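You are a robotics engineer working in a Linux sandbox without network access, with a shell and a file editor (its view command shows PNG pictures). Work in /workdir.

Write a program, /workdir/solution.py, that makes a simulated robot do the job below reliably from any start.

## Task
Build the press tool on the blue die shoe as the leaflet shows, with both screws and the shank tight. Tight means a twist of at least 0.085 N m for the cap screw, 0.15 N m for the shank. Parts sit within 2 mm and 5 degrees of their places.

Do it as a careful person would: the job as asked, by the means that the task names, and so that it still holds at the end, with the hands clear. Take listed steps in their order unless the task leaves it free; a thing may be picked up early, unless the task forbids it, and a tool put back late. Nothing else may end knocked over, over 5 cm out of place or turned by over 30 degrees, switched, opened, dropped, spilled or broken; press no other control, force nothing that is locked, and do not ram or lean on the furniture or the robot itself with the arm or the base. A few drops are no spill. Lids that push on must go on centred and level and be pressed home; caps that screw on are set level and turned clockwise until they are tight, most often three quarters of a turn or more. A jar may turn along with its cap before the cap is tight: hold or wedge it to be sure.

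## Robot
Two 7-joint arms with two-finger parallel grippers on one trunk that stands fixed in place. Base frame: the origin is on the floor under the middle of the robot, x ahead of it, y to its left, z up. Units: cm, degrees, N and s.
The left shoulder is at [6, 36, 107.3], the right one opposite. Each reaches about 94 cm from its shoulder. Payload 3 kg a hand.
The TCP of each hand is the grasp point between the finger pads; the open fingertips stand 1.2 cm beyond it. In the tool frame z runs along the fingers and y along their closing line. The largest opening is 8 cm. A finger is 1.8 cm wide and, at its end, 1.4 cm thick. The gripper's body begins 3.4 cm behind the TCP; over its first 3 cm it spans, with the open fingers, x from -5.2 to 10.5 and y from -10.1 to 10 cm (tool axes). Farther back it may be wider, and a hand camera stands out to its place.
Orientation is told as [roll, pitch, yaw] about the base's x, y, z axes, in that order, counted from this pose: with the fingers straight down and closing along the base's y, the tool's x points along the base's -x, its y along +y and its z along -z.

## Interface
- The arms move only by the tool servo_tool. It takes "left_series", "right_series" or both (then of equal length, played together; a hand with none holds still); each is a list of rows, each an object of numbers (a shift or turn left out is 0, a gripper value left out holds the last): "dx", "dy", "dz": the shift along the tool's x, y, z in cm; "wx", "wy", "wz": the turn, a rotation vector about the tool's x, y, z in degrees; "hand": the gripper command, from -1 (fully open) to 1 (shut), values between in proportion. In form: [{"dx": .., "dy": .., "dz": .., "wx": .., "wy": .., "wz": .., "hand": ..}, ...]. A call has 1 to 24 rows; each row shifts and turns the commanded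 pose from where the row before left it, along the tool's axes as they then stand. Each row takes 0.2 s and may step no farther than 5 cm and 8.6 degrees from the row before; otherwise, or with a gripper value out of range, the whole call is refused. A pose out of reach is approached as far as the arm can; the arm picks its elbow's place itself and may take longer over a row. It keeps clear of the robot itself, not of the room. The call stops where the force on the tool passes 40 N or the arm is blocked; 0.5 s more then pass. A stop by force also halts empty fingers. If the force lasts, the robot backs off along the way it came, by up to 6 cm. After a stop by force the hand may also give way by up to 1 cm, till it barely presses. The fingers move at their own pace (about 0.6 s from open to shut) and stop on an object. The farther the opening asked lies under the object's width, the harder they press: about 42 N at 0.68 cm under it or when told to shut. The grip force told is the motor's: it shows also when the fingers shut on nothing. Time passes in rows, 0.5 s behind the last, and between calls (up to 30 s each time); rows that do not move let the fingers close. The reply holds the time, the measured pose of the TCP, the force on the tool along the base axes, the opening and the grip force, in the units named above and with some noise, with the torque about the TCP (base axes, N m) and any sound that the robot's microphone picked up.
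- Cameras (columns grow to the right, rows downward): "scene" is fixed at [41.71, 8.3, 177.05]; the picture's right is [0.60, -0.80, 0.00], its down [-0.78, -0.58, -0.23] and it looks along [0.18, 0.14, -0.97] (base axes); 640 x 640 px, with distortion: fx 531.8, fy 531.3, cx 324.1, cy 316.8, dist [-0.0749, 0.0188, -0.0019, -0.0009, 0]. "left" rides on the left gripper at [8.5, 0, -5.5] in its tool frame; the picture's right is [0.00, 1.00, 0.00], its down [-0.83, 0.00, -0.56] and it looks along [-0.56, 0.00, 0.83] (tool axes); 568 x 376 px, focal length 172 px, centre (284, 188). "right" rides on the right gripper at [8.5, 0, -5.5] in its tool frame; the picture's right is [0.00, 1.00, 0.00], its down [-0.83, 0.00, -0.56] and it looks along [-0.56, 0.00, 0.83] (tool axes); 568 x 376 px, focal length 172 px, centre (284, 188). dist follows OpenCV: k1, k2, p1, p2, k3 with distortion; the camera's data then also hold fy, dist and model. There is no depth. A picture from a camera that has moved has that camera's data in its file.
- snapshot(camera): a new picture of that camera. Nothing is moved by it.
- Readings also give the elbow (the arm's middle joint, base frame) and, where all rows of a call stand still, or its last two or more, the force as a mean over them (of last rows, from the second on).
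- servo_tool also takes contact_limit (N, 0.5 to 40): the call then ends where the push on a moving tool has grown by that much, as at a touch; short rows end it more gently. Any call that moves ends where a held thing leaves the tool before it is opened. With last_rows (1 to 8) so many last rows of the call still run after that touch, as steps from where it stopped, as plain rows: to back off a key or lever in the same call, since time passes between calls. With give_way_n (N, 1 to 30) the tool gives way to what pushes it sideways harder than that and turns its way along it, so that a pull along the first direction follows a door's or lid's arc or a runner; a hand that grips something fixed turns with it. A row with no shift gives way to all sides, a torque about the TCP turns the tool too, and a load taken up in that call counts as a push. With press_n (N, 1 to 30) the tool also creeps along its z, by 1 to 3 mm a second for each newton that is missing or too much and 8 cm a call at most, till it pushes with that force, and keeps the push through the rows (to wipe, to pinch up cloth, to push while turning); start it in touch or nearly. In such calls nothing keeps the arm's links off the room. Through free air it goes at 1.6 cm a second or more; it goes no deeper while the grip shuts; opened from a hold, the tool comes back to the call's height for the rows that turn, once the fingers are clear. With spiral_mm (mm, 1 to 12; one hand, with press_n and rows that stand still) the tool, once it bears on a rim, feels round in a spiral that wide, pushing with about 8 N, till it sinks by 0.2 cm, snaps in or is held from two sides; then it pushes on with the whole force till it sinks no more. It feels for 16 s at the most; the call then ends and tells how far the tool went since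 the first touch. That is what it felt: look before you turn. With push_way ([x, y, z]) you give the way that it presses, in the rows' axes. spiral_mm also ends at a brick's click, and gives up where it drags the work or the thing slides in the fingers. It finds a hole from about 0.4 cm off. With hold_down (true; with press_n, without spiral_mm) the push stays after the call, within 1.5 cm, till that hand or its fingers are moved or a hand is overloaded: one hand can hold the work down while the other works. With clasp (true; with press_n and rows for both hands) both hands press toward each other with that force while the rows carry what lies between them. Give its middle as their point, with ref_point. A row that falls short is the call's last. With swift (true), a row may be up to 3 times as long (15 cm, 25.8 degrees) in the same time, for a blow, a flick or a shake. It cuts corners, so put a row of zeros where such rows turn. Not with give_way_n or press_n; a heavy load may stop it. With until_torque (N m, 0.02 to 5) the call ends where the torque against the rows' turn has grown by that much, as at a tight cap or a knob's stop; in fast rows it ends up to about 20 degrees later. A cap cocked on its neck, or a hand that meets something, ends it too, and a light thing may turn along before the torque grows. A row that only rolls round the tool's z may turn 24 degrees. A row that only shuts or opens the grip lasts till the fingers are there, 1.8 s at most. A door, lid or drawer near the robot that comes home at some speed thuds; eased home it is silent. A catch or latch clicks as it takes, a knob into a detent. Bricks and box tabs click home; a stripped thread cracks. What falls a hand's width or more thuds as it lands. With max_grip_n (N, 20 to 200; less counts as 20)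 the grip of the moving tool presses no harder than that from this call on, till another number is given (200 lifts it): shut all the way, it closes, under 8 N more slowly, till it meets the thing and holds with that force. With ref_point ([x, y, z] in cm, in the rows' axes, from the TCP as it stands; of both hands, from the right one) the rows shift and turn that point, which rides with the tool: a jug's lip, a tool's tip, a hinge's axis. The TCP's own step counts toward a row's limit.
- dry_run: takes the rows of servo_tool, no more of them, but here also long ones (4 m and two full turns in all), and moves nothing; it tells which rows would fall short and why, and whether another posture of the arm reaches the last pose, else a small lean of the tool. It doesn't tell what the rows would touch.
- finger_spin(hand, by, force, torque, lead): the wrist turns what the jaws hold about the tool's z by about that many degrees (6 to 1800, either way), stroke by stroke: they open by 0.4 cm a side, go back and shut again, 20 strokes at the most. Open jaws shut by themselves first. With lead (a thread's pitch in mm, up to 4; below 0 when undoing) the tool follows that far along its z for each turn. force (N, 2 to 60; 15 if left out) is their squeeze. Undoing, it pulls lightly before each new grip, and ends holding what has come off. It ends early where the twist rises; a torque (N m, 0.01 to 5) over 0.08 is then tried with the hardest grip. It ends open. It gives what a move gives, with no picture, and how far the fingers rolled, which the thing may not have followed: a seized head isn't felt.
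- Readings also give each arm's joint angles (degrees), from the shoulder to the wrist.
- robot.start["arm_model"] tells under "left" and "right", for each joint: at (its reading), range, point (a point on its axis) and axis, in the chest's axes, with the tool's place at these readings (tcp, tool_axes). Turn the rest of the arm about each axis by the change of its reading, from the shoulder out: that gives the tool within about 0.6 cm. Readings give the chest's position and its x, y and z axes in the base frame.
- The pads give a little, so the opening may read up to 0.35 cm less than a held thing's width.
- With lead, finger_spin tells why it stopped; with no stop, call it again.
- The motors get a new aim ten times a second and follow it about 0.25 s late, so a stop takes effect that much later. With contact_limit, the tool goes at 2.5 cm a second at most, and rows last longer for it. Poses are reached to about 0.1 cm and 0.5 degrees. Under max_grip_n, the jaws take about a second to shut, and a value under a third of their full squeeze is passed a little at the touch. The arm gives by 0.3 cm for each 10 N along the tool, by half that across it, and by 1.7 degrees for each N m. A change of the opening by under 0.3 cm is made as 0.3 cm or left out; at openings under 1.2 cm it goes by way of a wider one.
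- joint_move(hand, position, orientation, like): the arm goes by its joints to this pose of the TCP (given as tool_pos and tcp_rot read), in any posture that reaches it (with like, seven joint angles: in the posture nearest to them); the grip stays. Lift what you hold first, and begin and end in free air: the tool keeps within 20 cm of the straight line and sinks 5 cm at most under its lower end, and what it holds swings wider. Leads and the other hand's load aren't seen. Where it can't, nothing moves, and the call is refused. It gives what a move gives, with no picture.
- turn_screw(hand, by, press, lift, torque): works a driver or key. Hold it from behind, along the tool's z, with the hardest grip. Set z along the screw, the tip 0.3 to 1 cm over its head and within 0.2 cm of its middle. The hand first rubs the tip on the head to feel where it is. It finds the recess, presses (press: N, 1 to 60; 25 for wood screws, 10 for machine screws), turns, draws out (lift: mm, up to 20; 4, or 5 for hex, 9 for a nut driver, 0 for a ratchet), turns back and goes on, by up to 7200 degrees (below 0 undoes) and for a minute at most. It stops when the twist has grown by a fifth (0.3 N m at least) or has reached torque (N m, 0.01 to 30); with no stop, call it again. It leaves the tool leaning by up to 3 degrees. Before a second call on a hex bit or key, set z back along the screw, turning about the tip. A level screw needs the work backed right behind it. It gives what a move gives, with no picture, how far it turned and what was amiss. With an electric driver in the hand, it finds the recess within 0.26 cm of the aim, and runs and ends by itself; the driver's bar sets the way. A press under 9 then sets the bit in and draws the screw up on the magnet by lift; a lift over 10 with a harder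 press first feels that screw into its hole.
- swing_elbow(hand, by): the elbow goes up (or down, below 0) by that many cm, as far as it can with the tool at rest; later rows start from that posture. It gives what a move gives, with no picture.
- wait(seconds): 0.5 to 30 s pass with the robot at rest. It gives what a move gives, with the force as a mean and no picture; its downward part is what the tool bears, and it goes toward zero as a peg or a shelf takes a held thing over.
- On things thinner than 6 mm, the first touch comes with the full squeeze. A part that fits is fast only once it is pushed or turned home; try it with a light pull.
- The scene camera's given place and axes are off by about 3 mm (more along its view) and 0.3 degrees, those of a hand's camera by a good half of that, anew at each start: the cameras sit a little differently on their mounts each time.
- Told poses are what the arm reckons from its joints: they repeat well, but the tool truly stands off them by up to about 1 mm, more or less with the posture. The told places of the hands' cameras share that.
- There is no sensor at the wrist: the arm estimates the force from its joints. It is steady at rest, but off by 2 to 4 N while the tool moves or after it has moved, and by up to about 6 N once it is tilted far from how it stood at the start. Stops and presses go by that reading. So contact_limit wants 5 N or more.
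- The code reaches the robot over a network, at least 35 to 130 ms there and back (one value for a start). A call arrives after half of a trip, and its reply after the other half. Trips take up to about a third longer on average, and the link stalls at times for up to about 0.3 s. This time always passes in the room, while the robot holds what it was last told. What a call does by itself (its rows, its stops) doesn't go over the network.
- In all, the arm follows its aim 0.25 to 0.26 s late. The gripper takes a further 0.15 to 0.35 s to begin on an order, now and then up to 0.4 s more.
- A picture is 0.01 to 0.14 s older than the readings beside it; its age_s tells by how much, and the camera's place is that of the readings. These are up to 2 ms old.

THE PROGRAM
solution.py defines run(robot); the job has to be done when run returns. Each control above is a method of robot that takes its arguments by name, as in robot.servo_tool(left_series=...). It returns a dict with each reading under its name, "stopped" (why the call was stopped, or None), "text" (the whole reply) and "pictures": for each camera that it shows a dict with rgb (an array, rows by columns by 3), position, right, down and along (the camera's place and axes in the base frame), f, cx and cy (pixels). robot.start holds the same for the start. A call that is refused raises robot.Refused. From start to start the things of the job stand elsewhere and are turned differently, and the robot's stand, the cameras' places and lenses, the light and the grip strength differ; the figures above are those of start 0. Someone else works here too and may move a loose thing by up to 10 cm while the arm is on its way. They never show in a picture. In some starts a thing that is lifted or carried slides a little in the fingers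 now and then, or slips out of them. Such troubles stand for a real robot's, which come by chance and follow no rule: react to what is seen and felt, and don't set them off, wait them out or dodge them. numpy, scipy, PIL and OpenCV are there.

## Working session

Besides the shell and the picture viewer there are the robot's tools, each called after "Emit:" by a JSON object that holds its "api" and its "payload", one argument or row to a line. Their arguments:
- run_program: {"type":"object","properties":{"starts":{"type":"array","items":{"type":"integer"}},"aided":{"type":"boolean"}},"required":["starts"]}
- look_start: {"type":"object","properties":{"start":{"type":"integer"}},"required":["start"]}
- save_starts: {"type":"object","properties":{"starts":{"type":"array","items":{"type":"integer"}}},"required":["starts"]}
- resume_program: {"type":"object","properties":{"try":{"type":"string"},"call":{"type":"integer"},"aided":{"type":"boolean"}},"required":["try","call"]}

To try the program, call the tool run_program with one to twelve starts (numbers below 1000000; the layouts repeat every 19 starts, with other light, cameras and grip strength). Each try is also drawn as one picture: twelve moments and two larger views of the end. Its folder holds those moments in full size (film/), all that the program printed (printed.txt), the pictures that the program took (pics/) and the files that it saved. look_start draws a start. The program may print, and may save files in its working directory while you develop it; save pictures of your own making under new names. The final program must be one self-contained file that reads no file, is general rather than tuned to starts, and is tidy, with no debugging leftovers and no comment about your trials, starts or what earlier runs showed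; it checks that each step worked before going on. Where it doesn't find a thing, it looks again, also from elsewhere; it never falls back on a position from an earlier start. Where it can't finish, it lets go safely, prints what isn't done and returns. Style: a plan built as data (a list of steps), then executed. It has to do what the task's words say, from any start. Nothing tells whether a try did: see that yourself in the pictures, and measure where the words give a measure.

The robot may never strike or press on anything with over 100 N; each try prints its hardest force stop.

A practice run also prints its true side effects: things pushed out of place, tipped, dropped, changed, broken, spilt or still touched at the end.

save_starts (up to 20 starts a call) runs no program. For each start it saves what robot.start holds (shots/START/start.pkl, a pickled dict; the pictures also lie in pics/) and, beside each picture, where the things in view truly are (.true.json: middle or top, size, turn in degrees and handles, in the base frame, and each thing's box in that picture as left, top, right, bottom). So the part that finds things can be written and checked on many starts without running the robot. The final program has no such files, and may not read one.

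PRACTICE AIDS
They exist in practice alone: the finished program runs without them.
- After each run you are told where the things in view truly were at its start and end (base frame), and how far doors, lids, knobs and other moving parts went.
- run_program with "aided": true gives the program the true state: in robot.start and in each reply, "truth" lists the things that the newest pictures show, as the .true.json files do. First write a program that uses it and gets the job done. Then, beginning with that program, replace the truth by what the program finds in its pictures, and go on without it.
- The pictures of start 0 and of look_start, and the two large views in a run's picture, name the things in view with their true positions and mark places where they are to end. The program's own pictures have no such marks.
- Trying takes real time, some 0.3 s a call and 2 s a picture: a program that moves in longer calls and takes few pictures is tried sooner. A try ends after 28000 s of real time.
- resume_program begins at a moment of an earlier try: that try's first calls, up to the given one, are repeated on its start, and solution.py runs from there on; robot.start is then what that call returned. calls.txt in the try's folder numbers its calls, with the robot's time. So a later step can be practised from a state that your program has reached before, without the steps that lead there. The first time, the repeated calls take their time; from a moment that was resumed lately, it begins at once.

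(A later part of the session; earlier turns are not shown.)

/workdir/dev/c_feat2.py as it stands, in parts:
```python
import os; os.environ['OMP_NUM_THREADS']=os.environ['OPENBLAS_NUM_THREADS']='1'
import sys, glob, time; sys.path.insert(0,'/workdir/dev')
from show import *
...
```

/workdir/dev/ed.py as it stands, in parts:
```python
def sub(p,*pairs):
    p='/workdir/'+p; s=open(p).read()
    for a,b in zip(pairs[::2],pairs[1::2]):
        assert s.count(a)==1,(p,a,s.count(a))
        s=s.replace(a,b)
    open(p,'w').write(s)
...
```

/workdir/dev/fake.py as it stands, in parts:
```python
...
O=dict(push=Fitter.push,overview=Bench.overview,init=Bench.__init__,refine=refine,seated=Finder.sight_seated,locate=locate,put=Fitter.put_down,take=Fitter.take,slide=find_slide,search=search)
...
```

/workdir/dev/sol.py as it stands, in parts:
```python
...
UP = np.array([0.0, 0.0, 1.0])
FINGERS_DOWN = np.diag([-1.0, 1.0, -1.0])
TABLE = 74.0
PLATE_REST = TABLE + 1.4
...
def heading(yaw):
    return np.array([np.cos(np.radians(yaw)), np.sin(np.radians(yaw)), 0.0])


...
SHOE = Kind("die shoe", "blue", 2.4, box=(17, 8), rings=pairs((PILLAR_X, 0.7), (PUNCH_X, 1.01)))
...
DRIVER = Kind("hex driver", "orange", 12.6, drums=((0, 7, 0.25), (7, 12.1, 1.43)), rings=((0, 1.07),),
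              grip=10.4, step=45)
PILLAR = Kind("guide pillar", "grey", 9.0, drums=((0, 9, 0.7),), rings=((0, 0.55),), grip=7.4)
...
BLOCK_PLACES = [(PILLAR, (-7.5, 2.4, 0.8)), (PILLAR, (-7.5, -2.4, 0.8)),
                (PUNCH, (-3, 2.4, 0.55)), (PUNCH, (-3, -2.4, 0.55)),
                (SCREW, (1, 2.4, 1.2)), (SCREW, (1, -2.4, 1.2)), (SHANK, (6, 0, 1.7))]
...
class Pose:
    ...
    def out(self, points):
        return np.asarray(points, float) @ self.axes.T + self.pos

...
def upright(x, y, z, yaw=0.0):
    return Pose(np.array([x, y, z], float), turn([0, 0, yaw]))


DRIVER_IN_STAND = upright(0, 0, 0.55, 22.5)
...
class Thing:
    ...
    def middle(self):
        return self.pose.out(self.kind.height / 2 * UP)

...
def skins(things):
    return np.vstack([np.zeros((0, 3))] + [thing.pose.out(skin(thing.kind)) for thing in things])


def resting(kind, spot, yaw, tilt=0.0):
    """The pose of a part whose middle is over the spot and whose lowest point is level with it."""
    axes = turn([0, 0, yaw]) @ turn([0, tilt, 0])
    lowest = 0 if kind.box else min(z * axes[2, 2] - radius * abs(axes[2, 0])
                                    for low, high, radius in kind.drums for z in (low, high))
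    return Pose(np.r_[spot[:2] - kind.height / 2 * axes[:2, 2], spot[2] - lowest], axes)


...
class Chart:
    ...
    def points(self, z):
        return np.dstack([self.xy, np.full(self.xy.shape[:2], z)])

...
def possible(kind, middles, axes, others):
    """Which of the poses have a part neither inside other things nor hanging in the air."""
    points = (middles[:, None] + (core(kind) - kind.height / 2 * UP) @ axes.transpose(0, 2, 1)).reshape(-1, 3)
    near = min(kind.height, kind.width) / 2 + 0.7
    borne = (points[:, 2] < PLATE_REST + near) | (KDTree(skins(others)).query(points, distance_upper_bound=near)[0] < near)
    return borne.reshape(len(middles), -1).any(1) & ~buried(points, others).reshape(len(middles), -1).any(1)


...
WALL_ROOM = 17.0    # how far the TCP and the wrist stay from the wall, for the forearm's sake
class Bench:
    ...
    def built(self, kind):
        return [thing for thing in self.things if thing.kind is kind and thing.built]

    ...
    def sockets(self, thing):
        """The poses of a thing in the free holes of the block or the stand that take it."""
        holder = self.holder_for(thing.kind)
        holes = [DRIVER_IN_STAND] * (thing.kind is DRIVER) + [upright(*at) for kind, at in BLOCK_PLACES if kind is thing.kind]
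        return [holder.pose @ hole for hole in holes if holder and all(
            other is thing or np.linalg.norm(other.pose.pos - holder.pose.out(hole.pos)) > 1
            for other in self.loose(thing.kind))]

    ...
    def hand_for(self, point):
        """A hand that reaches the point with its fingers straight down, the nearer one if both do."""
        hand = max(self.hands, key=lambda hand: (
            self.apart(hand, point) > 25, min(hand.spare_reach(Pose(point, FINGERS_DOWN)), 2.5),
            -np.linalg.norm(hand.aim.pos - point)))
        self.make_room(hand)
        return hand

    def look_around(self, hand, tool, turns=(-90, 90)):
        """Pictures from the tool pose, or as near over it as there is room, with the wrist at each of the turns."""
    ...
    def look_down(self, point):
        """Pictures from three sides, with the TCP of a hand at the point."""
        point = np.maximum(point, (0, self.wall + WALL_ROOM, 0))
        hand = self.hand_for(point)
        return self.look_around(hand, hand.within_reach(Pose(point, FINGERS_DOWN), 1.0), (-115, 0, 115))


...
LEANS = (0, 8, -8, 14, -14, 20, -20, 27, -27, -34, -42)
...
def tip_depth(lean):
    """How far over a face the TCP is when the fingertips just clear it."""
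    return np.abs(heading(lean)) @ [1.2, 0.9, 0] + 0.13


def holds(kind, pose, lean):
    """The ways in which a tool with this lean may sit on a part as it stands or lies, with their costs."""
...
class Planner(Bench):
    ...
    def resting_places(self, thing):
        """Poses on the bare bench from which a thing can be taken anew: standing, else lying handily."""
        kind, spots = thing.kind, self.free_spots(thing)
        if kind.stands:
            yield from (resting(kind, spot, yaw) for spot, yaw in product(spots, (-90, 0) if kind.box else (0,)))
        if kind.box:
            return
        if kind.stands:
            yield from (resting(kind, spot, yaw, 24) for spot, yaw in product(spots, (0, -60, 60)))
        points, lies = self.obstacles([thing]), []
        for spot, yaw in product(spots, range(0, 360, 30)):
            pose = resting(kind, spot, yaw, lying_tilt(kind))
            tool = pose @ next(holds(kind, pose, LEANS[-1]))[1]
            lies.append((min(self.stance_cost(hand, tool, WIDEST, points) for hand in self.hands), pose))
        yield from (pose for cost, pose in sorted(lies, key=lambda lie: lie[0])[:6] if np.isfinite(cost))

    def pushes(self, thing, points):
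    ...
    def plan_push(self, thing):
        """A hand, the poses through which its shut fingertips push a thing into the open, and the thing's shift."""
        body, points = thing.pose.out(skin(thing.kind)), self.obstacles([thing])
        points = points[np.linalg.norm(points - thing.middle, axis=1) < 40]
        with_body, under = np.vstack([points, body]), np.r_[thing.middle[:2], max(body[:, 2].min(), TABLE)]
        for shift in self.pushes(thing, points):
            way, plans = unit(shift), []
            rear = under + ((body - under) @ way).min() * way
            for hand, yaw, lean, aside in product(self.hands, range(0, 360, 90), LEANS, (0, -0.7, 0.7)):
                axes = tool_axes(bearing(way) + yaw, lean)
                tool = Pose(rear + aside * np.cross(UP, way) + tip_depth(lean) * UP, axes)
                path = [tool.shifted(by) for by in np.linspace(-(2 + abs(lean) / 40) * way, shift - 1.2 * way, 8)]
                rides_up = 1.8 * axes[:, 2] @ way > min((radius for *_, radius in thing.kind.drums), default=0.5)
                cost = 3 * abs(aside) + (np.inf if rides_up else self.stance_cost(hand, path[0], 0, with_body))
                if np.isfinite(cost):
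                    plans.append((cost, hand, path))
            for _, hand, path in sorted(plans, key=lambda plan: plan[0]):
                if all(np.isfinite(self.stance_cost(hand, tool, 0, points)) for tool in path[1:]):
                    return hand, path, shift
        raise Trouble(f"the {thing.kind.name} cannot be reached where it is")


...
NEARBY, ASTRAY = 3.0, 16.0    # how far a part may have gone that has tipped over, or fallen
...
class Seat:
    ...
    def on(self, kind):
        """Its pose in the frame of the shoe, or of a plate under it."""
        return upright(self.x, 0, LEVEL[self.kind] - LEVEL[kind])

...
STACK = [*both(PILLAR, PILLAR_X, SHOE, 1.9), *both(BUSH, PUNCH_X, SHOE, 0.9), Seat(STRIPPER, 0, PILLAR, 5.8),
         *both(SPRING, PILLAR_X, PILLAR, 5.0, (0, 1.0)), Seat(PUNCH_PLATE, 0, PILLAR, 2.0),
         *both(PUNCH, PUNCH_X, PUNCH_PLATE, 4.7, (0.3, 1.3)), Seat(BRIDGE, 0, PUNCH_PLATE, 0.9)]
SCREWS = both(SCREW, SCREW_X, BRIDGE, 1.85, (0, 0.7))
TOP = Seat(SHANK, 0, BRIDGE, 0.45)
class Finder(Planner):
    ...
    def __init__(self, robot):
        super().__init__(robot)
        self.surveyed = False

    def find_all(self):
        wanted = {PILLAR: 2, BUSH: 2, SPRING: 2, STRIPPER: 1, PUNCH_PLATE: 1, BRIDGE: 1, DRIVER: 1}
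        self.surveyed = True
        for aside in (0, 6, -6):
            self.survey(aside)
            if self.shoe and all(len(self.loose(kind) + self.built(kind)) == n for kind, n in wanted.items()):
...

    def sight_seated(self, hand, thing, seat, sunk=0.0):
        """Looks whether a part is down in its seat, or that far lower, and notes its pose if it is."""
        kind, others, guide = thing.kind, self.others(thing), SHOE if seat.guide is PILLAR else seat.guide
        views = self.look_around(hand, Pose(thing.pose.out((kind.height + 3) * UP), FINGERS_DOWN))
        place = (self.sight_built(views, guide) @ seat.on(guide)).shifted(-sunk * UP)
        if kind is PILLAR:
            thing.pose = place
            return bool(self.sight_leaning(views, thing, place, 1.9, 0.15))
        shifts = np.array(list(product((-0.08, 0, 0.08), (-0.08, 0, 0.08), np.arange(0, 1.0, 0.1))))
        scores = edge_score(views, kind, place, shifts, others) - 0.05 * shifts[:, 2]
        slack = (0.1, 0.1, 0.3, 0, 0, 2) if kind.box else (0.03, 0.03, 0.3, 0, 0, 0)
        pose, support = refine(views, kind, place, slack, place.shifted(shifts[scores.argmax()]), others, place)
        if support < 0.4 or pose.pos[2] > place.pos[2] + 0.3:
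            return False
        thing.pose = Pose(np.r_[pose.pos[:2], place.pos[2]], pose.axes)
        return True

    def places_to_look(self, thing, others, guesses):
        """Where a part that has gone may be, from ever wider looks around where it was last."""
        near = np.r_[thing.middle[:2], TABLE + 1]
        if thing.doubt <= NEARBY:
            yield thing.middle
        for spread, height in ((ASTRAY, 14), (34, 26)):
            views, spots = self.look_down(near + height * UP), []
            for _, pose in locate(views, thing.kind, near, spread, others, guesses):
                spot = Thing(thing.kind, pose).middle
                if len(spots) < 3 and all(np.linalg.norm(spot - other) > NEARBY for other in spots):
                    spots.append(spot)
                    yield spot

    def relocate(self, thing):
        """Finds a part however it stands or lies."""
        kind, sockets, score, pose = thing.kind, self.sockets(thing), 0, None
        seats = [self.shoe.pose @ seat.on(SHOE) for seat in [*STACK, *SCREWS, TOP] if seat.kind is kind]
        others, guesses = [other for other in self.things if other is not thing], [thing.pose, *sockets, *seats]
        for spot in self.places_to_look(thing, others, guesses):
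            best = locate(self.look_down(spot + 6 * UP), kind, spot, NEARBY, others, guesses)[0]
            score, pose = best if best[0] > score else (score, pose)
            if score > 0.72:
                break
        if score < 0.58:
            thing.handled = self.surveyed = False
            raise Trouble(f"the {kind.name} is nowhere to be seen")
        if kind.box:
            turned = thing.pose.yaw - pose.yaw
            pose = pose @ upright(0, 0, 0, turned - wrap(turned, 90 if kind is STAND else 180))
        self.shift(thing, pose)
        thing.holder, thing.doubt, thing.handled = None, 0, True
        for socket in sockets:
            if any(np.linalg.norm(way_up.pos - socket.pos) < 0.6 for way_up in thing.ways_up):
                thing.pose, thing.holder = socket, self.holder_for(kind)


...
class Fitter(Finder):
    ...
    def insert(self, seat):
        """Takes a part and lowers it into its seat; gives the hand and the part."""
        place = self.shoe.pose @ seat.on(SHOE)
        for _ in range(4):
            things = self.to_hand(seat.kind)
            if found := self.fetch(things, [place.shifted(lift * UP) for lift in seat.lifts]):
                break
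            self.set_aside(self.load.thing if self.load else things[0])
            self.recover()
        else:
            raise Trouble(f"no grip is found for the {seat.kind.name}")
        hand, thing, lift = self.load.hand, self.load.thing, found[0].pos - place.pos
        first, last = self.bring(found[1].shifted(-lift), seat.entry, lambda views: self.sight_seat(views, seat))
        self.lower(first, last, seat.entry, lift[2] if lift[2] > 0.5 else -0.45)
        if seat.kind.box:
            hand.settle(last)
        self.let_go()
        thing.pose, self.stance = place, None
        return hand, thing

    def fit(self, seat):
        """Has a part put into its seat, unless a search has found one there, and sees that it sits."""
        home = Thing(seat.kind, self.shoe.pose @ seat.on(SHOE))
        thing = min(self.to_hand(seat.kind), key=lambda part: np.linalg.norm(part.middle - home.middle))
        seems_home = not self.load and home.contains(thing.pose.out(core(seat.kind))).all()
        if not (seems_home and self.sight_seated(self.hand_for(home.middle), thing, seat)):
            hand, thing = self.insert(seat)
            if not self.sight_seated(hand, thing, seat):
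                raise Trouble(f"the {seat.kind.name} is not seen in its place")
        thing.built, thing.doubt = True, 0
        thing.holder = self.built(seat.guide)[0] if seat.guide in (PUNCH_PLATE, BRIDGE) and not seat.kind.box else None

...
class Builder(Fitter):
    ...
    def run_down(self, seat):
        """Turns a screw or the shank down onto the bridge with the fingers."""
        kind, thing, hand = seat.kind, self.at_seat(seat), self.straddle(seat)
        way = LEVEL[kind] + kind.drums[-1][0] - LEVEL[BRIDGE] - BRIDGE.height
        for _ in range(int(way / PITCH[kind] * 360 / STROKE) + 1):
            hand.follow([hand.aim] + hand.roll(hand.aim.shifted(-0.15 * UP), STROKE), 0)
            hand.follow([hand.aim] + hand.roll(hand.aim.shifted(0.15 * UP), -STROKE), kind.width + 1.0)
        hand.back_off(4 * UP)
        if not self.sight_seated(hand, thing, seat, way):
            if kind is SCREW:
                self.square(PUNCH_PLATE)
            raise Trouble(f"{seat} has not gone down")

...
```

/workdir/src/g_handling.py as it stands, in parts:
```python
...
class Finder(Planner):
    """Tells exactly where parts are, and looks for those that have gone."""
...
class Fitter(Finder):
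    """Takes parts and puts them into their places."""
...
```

```bash
cd /workdir; cat dev/ed.py; cat > /tmp/e1.py <<'EOF'
import sys; sys.path.insert(0,'/workdir/dev')
from ed import sub
G='/workdir/src/g_handling.py'; F='/workdir/src/f_bench.py'; H='/workdir/src/h_screws.py'; D='/workdir/src/d_locate.py'
sub(G,'''        self.surveyed = False

    def find_all(self):''','''        self.surveyed = False
        self.vain_searches = 0

    def place_of(self, seat):
        return self.shoe.pose @ seat.on(SHOE)

    def find_all(self):''')
sub(G,'''    def sight_seated(self, hand, thing, seat, sunk=0.0):
        """Looks whether a part is down in its seat, or that far lower, and notes its pose if it is."""
        kind, others, guide = thing.kind, self.others(thing), SHOE if seat.guide is PILLAR else seat.guide
        views = self.look_around(hand, Pose(thing.pose.out((kind.height + 3) * UP), FINGERS_DOWN))
''','''    def sight_seated(self, thing, seat, hand=None, sunk=0.0):
        """Looks whether a part is down in its seat, or that far lower, and notes its pose if it is."""
        kind, others, guide = thing.kind, self.others(thing), SHOE if seat.guide is PILLAR else seat.guide
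        top = self.place_of(seat).out(kind.height * UP)
        views = self.look_around(hand or self.hand_for(top), Pose(top + 3 * UP, FINGERS_DOWN))
''')
sub(G,'''        near = np.r_[thing.middle[:2], TABLE + 1]
        if thing.doubt <= NEARBY:
            yield thing.middle
        for spread, height in ((ASTRAY, 14), (34, 26)):
            views, spots = self.look_down(near + height * UP), []
''','''        near = np.r_[thing.middle[:2], TABLE + 1] + 7 * np.sqrt(self.vain_searches) * heading(137 * self.vain_searches)
        if thing.doubt <= NEARBY:
            yield thing.middle
        for spread, height in ((ASTRAY, 14), (34, 26)):
            views, spots = self.look_down(near + height * UP), []
''')
sub(G,'''        """Where a part that has gone may be, from ever wider looks around where it was last."""''',
'''        """Where a part that has gone may be, from ever wider looks; each new search looks from elsewhere."""''')
sub(G,'''        seats = [self.shoe.pose @ seat.on(SHOE) for seat in [*STACK, *SCREWS, TOP] if seat.kind is kind]
        others, guesses = [other for other in self.things if other is not thing], [thing.pose, *sockets, *seats]
        for spot''','''        seats = [seat for seat in [*STACK, *SCREWS, TOP] if seat.kind is kind][len(self.built(kind)):]
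        others = [other for other in self.things if other is not thing]
        guesses = [thing.pose, *sockets, *map(self.place_of, seats)]
        for seat in seats:
            if np.linalg.norm((self.place_of(seat).pos - thing.pose.pos)[:2]) < 1 and self.sight_seated(thing, seat):
                thing.doubt = 0
                return
        for spot''')
sub(G,'''        if score < 0.58:
            thing.handled = self.surveyed = False
            raise''','''        self.vain_searches = 0 if score > 0.58 else self.vain_searches + 1
        if self.vain_searches:
            self.surveyed = False
            raise''')
sub(G,'''        place = self.shoe.pose @ seat.on(SHOE)
        for _ in range(4):''','''        place = self.place_of(seat)
        for _ in range(4):''')
sub(G,'''        home = Thing(seat.kind, self.shoe.pose @ seat.on(SHOE))''','''        home = Thing(seat.kind, self.place_of(seat))''')
sub(G,'''self.sight_seated(self.hand_for(home.middle), thing, seat)):''','''self.sight_seated(thing, seat)):''')
sub(G,'''            if not self.sight_seated(hand, thing, seat):''','''            if not self.sight_seated(thing, seat, hand):''')
sub(H,'''        place = self.shoe.pose @ seat.on(SHOE)
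        return min(self.built(seat.kind), key=lambda thing: np.linalg.norm(thing.pose.pos - place.pos))''',
'''        return min(self.built(seat.kind), key=lambda thing: np.linalg.norm(thing.pose.pos - self.place_of(seat).pos))''')
sub(H,'''self.sight_seated(hand, thing, seat, way)''','''self.sight_seated(thing, seat, hand, way)''')
sub(F,'''            tool = pose @ next(holds(kind, pose, LEANS[-1]))[1]
            lies''','''            tool = pose @ next(holds(kind, pose, LEANS[-1]))[1]
            if thing.pose.tilt > 150 and not kind.reversible:
                pose = resting(kind, spot + 0.7 * UP, yaw, 120)
            lies''')
sub(F,'''        """Poses on the bare bench from which a thing can be taken anew: standing, else lying handily."""''',
'''        """Poses on the bare bench in which a thing can be let go to stand, or else to lie handily."""''')
sub(F,'''+ tip_depth(lean) * UP, axes)''','''+ (tip_depth(lean) + 0.1) * UP, axes)''')
sub(F,'''        holes = [DRIVER_IN_STAND] * (thing.kind is DRIVER) + [upright(*at) for kind, at in BLOCK_PLACES if kind is thing.kind]
''','''        holes = [upright(*at) for kind, at in BLOCK_PLACES if kind is thing.kind]
        holes += [DRIVER_IN_STAND] * (thing.kind is DRIVER)
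''')
sub(D,'''    borne = (points[:, 2] < PLATE_REST + near) | (KDTree(skins(others)).query(points, distance_upper_bound=near)[0] < near)
''','''    gaps = KDTree(skins(others)).query(points, distance_upper_bound=near)[0]
    borne = np.minimum(gaps, points[:, 2] - PLATE_REST) < near
''')
EOF
python3 /tmp/e1.py; grep -n "sight_seated" dev/*.py | grep -v sol.py; cat dev/wrap.py; cat dev/inject.py; cat dev/build.sh
```

```text
def sub(p,*pairs):
    p='/workdir/'+p; s=open(p).read()
    for a,b in zip(pairs[::2],pairs[1::2]):
        assert s.count(a)==1,(p,a,s.count(a))
        s=s.replace(a,b)
    open(p,'w').write(s)
def cut(p,a,b,new):
    p='/workdir/'+p; s=open(p).read(); i=s.index(a); j=s.index(b,i) if b else len(s)
    open(p,'w').write(s[:i]+new+s[j:])
dev/fake.py:75:O=dict(push=Fitter.push,overview=Bench.overview,init=Bench.__init__,refine=refine,seated=Finder.sight_seated,locate=locate,put=Fitter.put_down,take=Fitter.take,slide=find_slide,search=search)

# ===== development wrapper =====
import pickle as _pk, traceback as _tb, sys as _sys, builtins as _bi
np.set_printoptions(precision=2, suppress=True, linewidth=200)
_LOG = []; _FITS = []; _STEPS = []; _STATE = {'n': 0, 't': 0, 'truth': [], 'views': {}, 'b': None}
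def log(*a): _LOG.append('%d t%.0f ' % (_STATE['n'], _STATE['t']) + ' '.join(str(x) for x in a))
def print(*a): log('PRINT', *a); _bi.print(_STATE['n'], *a)
def ps(p): return '%s yaw %.1f tilt %s' % (p.pos, p.yaw, np.round(np.degrees(p.axes[:2, 2]), 1))
def step(b, name):
    _STATE['b'] = b; log('STEP', name)
    _STEPS.append(dict(name=name, n=_STATE['n'], things=[(t.kind.name, t.pose.pos, t.pose.axes, t.built) for t in b.things], leaflets=[(p.pos, p.axes) for p in b.leaflets], mounts=[h.mount for h in b.hands]))
_attempt = attempt
def attempt(b, name, *a):
    step(b, name); return _attempt(b, name, *a)
def _truth(kind, near, truth=None):
    t = [t for t in (truth or _STATE['truth']) if t['name'].endswith(kind.name)]
    return min(t, key=lambda t: np.linalg.norm(near - t['centre'])) if t else None
def _err(kind, p, truth=None):
    mid = p.out([0, 0, kind.height / 2]); t = _truth(kind, mid, truth)
    return 'TRUE err %s y%s t%s' % (mid - t['centre'], t['yaw'], t['tilt']) if t else ''
class _Spy:
    def __init__(s, r): s._r = r; s.start = r.start; s.Refused = r.Refused
    def __getattr__(s, name):
        def f(**k):
            _STATE['n'] += 1
            o = getattr(s._r, name)(**k)
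            _STATE['t'] = o.get('time_s', _STATE['t'])
            if name == 'snapshot':
                _STATE['truth'] = o.get('truth', [])
                for p in o['pictures'].values(): p['n'] = _STATE['n']
            elif name == 'wait': pass
            elif name == 'dry_run': log('dry', o['text'][:150].replace('\n', ' '))
            elif 'time_s' in o:
                h = k.get('hand') or ('left' if 'left_series' in k else 'right')
                extra = [l.split(';')[0].replace('the force on the tool changed by as much as was asked', 'touch') for l in o['text'].split('\n') if l.split(':')[0] not in s.start and 'joints allow' not in l and 'stops so far' not in l and 'mean force' not in l]
                who = '<'.join([fr.name for fr in _tb.extract_stack()[-8:-1][::-1] if fr.name not in ('glide', '_move2', '_feel2', 'follow', 'f', 'run', '<module>')][:2])
                log('   ', who, h[0], *['%s=%s' % (a[:7], b) for a, b in k.items() if 'series' not in a and a not in ('hand', 'push_way', 'like', 'position', 'orientation')], o[h + '_tool_pos'], o[h + '_tcp_rot'], 'F', o[h + '_contact_force'], 'Tz', o[h + '_ft_torque'][2], 'w', o[h + '_grip_width'], o[h + '_finger_force'], 'ey %.0f J%d/%d/%d' % (o[h + '_elbow'][1], *o[h + '_joint angles'][:3]), '!!' if extra else '', *extra)
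            return o
        return f
_vi = View.__init__
def _vinit(s, picture, *a, **k):
    _vi(s, picture, *a, **k); s.n = picture.get('n', 0); s.truth = _STATE['truth']; _keep(s)
View.__init__ = _vinit
def _keep(v):
    _STATE['views'][v.n] = dict(png=cv2.imencode('.png', v.rgb.astype(np.uint8))[1], free=cv2.imencode('.png', v.free)[1], cam=(v.camera.pos, v.camera.axes), told=(v.told.pos, v.told.axes),
        tool=getattr(v, 'tool', None) and (v.tool.pos, v.tool.axes), focal=v.focal, centre=v.centre, dist=v.dist, opening=getattr(v, 'opening', None), truth=v.truth)
_refine = refine
def refine(views, kind, pose, slack, *a, **k):
    p, s = _refine(views, kind, pose, slack, *a, **k)
    who = _sys._getframe(1).f_code.co_name; k = {**dict(zip(('start', 'others', 'frame'), a)), **k}
    r = p
    if who == 'check_load': p, pose = views[-1].tool @ p, views[-1].tool @ pose
    if who not in ('find_boxes', 'locate', '<listcomp>', 'support'):
        who = who + '<' + _sys._getframe(2).f_code.co_name
        _FITS.append(dict(n=[v.n for v in views], kind=kind.name, who=who, prior=(pose.pos, pose.axes), pose=(p.pos, p.axes), s=s, slack=slack, others=[(t.kind.name, t.pose.pos, t.pose.axes) for t in k.get('others', ())]))
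        log('fit', who, kind.name, [v.n for v in views], ps(p), 'moved', p.pos - pose.pos, 'sup %.2f' % s, _err(kind, p, views[-1].truth))
    return r, s
_locate = locate
def locate(views, kind, near, spread, others, guesses=()):
    F = _locate(views, kind, near, spread, others, guesses); T = [t for v in views for t in v.truth]
    _LOCS.append(dict(n=[v.n for v in views], kind=kind.name, near=near, spread=spread, others=[(t.kind.name, t.pose.pos, t.pose.axes, t.built) for t in others], guesses=[(g.pos, g.axes) for g in guesses]))
    for v in views: _keep(v); _FITS.append(dict(n=[v.n], kind=kind.name, who='locate', pose=(F[0][1].pos, F[0][1].axes), s=F[0][0]))
    log('LOCATE', kind.name, [v.n for v in views], 'spread', spread, 'score %.2f' % F[0][0], F[0][1].out([0, 0, kind.height / 2]), 'tilt %.0f' % F[0][1].tilt, _err(kind, F[0][1], T))
    return F
_slide = find_slide
def find_slide(views, kind, held, down, knocked):
    p = _slide(views, kind, held, down, knocked); _SLIDES.append(dict(n=[v.n for v in views], kind=kind.name, held=(held.pos, held.axes), down=down))
    log('SLID' if p is not held else 'held', kind.name, p.pos - held.pos, turn_of(p.axes @ held.axes.T), _err(kind, views[-1].tool @ p, views[-1].truth))
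    return p
_LOCS = []; _SLIDES = []
_move = Hand.move
def _move2(s, *goals, **k):
    _move(s, *goals, **k)
    if 'point' in k: _STATE['goal'] = goals[-1], k['point']; _LOG[-1] += ' MISS %s' % (s.pose.out(k['point']) - goals[-1].out(k['point']))[:2]
Hand.move = _move2
_feel = Hand.feel
def _feel2(s, *goals, **k):
    r = _feel(s, *goals, **k)
    if k.get('step') == 0.12: g, pt = _STATE['goal']; _LOG[-1] += ' INMISS %s' % (s.pose.out(pt) - g.out(pt))[:2]
    return r
Hand.feel = _feel2
_take = Fitter.take
def _take2(s, g):
    log('PLAN', g.thing.kind.name, g.hand.side, 'cost %.1f' % g.cost, *['%s yaw %.0f lean %.0f' % (t.pos, g.hand.yaw_of(t), np.degrees(np.arcsin(-t.axes[2, 0]))) for t in g.tools]); return _take(s, g)
Fitter.take = _take2
def _verdict(robot):
    b = _STATE['b']; T = [t for c in ('scene', 'left', 'right') for t in robot.snapshot(camera=c).get('truth', [])]
    if not T or not b.shoe: return
    shoe = upright(*np.round(b.shoe.pose.pos), -90); out = []
    for seat in STACK + SCREWS + [TOP]:
        mid = Thing(seat.kind, shoe @ seat.on(SHOE)).middle - {SCREW: 0.65, SHANK: 0.45}.get(seat.kind, 0) * UP; t = _truth(seat.kind, mid, T)
        out.append('%s%s' % (seat.kind.name.split()[-1][:2], '?' if not t else '%.1f' % np.linalg.norm(mid - t['centre']) + ('/%d' % t['tilt'] if t['tilt'] > 1 else '') + ('y%d' % wrap(t['yaw'] + 90, 180) if seat.kind.box else '')))
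    print('END', *out)
def _wrapped(body):
    def run(robot):
        spy = _Spy(robot)
        try: body(spy); _verdict(spy)
        except Exception: log(_tb.format_exc()); print(_tb.format_exc()[-400:])
        open('log.txt', 'w').write('\n'.join(_LOG) + '\n')
        _pk.dump(dict(fits=_FITS, views=_STATE['views'], steps=_STEPS, locs=_LOCS, slides=_SLIDES), open('log.pkl', 'wb'))
    return run
_run = run
run = _wrapped(_run)

# ===== practice only: lets go of some parts on the way, to exercise the recovery =====
_CHANCE = {'guide pillar': .15, 'die bush': .1, 'die spring': .15, 'stripper plate': .4, 'punch plate': .4, 'punch': .3, 'clamp bridge': .4, 'cap screw': .2, 'hex driver': .6, 'shank': .6}
class _Butter:
    def __init__(s, r):
        s._r = r; s.start = r.start; s.Refused = r.Refused; s.left = {}
        s.rng = np.random.default_rng(int(abs(r.start['left_tool_pos'][0] * 1000)))
    def __getattr__(s, name): return getattr(s._r, name)
    def servo_tool(s, **k):
        b = _STATE['b']; load = b and b.load; key = load and load.hand.side + '_series'
        if load and key in k and any(f.name == 'glide' for f in _tb.extract_stack()):
            name = _STEPS[-1]['name'] if load.thing.kind is not DRIVER else 'driver'
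            if name not in s.left: s.left[name] = int(s.rng.integers(2, 45)) if s.rng.random() < _CHANCE[load.thing.kind.name] else -1
            n, rows = s.left[name], k[key]; s.left[name] -= len(rows)
            if 0 <= n < len(rows):
                n = min(n, 20); opened = {'hand': 1 - (load.thing.kind.width + 0.5) / 4}
                s._r.servo_tool(**{key: rows[:n] + [{**r, **opened} for r in (rows[n:] + [{'dx': 0}] * 3)[:3]]})
                _STATE['n'] += 1
                o = dict(s._r.servo_tool(**{key: [{'hand': 1}] * 2})); o['stopped'] = 'DROP'; return o
        return s._r.servo_tool(**k)
_run2 = run
def run(robot): _run2(_Butter(robot))
_print = print
def print(*a): _print(*[str(x).replace('put in the ', '').replace('arm did not get there: ', '') for x in a])
#!/bin/bash
# build.sh [extra dev files...]
cd /workdir; cat src/[a-z]_*.py > dev/sol.py; cat dev/sol.py "$@" > solution.py; python3 -m py_compile solution.pyTraceback (most recent call last):
  File "/tmp/e1.py", line 4, in <module>
    sub(G,'''        self.surveyed = False
    ~~~^^^^^^^^^^^^^^^^^^^^^^^^^^^^^^^^^^^
    
    
    ...<5 lines>...
    
    
        def find_all(self):''')
        ^^^^^^^^^^^^^^^^^^^^^^^
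  File "/workdir/dev/ed.py", line 2, in sub
    p='/workdir/'+p; s=open(p).read()
                       ~~~~^^^
FileNotFoundError: [Errno 2] No such file or directory: '/workdir//workdir/src/g_handling.py'
```

```bash
cd /workdir; sed -i "s#'/workdir/src#'src#g" /tmp/e1.py; cat >> /tmp/e1.py <<'EOF'
sub(F,'(0, self.wall + WALL_ROOM, 0)','(42, self.wall + WALL_ROOM, 0)')
EOF
python3 /tmp/e1.py; cat dev/fake.py
```

```text
# fake.py layouts|all drop_probability [seed] [v] : kinematic stand-in to exercise the control flow and the planner
import os; os.environ['OMP_NUM_THREADS']=os.environ['OPENBLAS_NUM_THREADS']='1'
import sys,glob,pickle,time,traceback; sys.path.insert(0,'/workdir/dev')
import show, sol
from sol import *
from multiprocessing import Pool
np.set_printoptions(precision=1, suppress=True, linewidth=200); cv2.setNumThreads(1)
class Refused(Exception): pass
class Fake:
    Refused=Refused
    def __init__(s,lay,p,seed):
        s.start=pickle.load(open(f'/workdir/shots/{lay}/start.pkl','rb')); s.rng=np.random.default_rng([seed,lay]); s.p=p
        s.pose={h:Hand(s,h).pose for h in ('left','right')}; s.w={'left':8.,'right':8.}; s.held={'left':None,'right':None}; s.n=0; s.tz=0; s.true={}; s.log=[]; s.near=9
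    def reply(s,stopped=None):
        r=dict(stopped=stopped,text='')
        for h,p in s.pose.items():
            r[h+'_tool_pos']=p.pos; r[h+'_tcp_rot']=Rotation.from_matrix(p.axes@FINGERS_DOWN).as_euler('xyz',degrees=True); r[h+'_grip_width']=s.w[h]; r[h+'_ft_torque']=[0,0,s.tz]; r[h+'_contact_force']=[0,0,0]; r[h+'_joint angles']=s.rng.normal(0,20,7)+[25,0,0,0,0,0,0]
        return r
    def servo_tool(s,contact_limit=None,**k):
        (name,rows),=k.items(); h=name[:-7]; s.n+=1; b=s.b; assert 1<=len(rows)<=24
        who=[f.name for f in traceback.extract_stack()]; s.tz=.4*('wind' in who)
        drop=s.rng.integers(len(rows)) if s.held[h] and 'travel' in who and s.rng.random()<s.p/2 else -1
        for i,r in enumerate(rows):
            d=np.array([r[c] for c in ('dx','dy','dz')]); w=np.array([r[c] for c in ('wx','wy','wz')])
            assert np.linalg.norm(d)<=5 and (np.linalg.norm(w)<=8.6 or (abs(w[2])<=24 and not d.any() and not w[:2].any())),r
            s.pose[h]=s.pose[h]@Pose(d,turn(w))
            if 'hand' in r:
                want=4*(1-r['hand'])
                if want>0: s.held[h]=None; s.w[h]=want
                elif 'push' in who: s.w[h]=0
                elif not s.held[h]:
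                    t=min((t for t in b.things if t.kind.grip),key=lambda t:np.linalg.norm(np.vstack([t.pose.out(core(t.kind)),t.middle])-s.pose[h].pos,axis=1).min())
                    if s.w[h]>0: s.held[h]=t; s.w[h]=t.kind.width-.1
            if i==drop:
                t=s.held[h]; s.held[h]=None; s.w[h]=0; s.fall(t,s.pose[h].pos); return s.reply('the held thing left the tool')
        return s.reply()
    def fall(s,t,at):
        k=t.kind; others=[o for o in s.b.things if o is not t]
        for _ in range(999):
            spot=np.r_[at[:2]+s.rng.normal(0,4+_/20,2),TABLE]
            p=resting(k,spot,s.rng.uniform(0,360),0 if k.box or (k.stands and s.rng.random()<.4) else lying_tilt(k)); P=p.out(skin(k))+.05*UP
            if not any(o.contains(P).any() or Thing(k,p).contains(o.pose.out(skin(o.kind))).any() for o in others): break
        s.true[k]=p; s.log.append('  DROP %s at %s tilt %.0f'%(k.name,spot,p.tilt))
    def joint_move(s,hand,position,orientation,like): return s.reply()
    def wait(s,seconds): return s.reply()
    def dry_run(s,**k): assert all(1<=len(r)<=24 for r in k.values()),k; return dict(text='ok')
    def snapshot(s,camera): return dict(pictures={camera:s.start['pictures'][camera]})
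def job(a):
    lay,p,seed=a; R=Fake(lay,p,seed); t0=time.time()
    d=show.load([r for r in sorted(glob.glob('/workdir/runs/0[12][089]_start%d'%lay)) if os.path.exists(r+'/log.pkl')][-1].split('/')[-1])
    vs=[show.view(d,n) for n in sorted(d['views'])[1:6]]
    def overview(b,aside=0): O['overview'](b,aside); return vs[:4],vs[4]
    def init(b,r): O['init'](b,r); R.b=b
    def refine_(views,kind,pose,*a,**k): r=O['refine'](views,kind,pose,*a,**k) if (views[0] in vs or 'v' in sys.argv) else 0; return r if views[0] in vs else (pose,.8)
    def locate_(views,kind,near,spread,others,guesses=()):
        if 'v' in sys.argv: O['locate'](views,kind,near,spread,others,guesses)
        p=R.true[kind]; return [(.9 if np.abs(Thing(kind,p).middle-near)[:2].max()<spread else .3,p)]
    def put(b,place,stance):
        k=b.load.thing.kind; R.log.append('  put %s %s tilt %.0f'%(k.name,place.pos,place.tilt)); R.true[k]=resting(k,np.r_[place.pos[:2],TABLE],0) if 5<place.tilt<30 else place; O['put'](b,place,stance)
    def push(b,t):
        O['push'](b,t); R.true[t.kind]=t.pose; h,tool=b.stance; R.log.append('  push %s to %s %s lean %.0f'%(t.kind.name,t.middle,h.side,180-tool.tilt))
    Fitter.push=push
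    def take(b,g):
        if g.thing.handled or g.cost>8: R.log.append('  take %s %s cost %.1f lean %s'%(g.thing.kind.name,g.hand.side,g.cost,[int(np.degrees(np.arcsin(-t.axes[2,0]))) for t in g.tools]))
        O['take'](b,g)
    Bench.overview=overview; Bench.__init__=init; Hand.calibrate=lambda h,v,shoe:shoe; sol.refine=refine_; sol.locate=locate_; Fitter.put_down=put; Fitter.take=take
    sol.find_slide=lambda v,k,h,d,kn:('v' in sys.argv and O['slide'](v,k,h,d,kn) and O['slide'](v,k,h,d,True),h)[1]; sol.search=lambda v,k,p,*a,**kw:O['search'](v,k,p,*a,**kw) if v[0] in vs else ('v' in sys.argv and O['search'](v,k,p,*a,**kw),p)[1]
    sol.print=lambda *a:R.log.append(' '.join(a)[:110]) if 'left the tool' not in a[0] else 0
    try: sol.run(R)
    except Exception: R.log.append(traceback.format_exc()[-600:])
    ok=R.log[-1].startswith('The press'); L=R.log[:-1] if ok else R.log
    if ok and 'q' in sys.argv: L=[]
    if not ok and 'q' in sys.argv: L=L[max([i for i,l in enumerate(L) if 'DROP' in l]+[0]):]
    return '\n'.join(['layout %d %s drops %d pushes %d calls %d %.0fs'%(lay,'ok' if ok else 'FAIL',sum('DROP' in l for l in R.log),sum(' push ' in l for l in R.log),R.n,time.time()-t0)]+list(dict.fromkeys(L)))
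O=dict(push=Fitter.push,overview=Bench.overview,init=Bench.__init__,refine=refine,seated=Finder.sight_seated,locate=locate,put=Fitter.put_down,take=Fitter.take,slide=find_slide,search=search)
if __name__=='__main__':
    lays=range(19) if sys.argv[1]=='all' else map(int,sys.argv[1].split(',')); seed=int(sys.argv[3]) if sys.argv[3:] else 0
    for r in Pool(2).imap(job,[(l,float(sys.argv[2]),seed) for l in lays]): print(r,flush=True)
```

```bash
cd /workdir; cat > /tmp/e2.py <<'EOF'
import sys; sys.path.insert(0,'/workdir/dev')
from ed import sub
G='src/g_handling.py'
sub(G,'''        for seat in seats:
            if np.linalg.norm((self.place_of(seat).pos - thing.pose.pos)[:2]) < 1 and self.sight_seated(thing, seat):
                thing.doubt = 0
                return
''','''        under = [seat for seat in seats if np.linalg.norm((self.place_of(seat).pos - thing.pose.pos)[:2]) < 1]
        with suppress(Trouble):
            if under and self.sight_seated(thing, under[0]):
                thing.doubt = 0
                return
''')
sub('dev/fake.py','''    Fitter.push=push
''','''    Fitter.push=push
    Finder.sight_seated=lambda b,*a,**k:O['seated'](b,*a,**k) and sys._getframe(1).f_code.co_name!='relocate'
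''')
EOF
python3 /tmp/e2.py; dev/build.sh dev/wrap.py; time python3 dev/fake.py 0,14 0.1 0 v q; awk 'length>120{print FILENAME": "FNR}' src/*.py
```

```text
layout 0 ok drops 0 pushes 0 calls 497 24s
layout 14 ok drops 1 pushes 0 calls 589 46s
real	0m46.642s
user	1m5.388s
sys	0m3.950s
```

```bash
cd /workdir; cp -r src bak/src_031; dev/build.sh dev/wrap.py dev/inject.py; ls runs | tail -3
```

```text
030_start35
030_start40
030_start44
```

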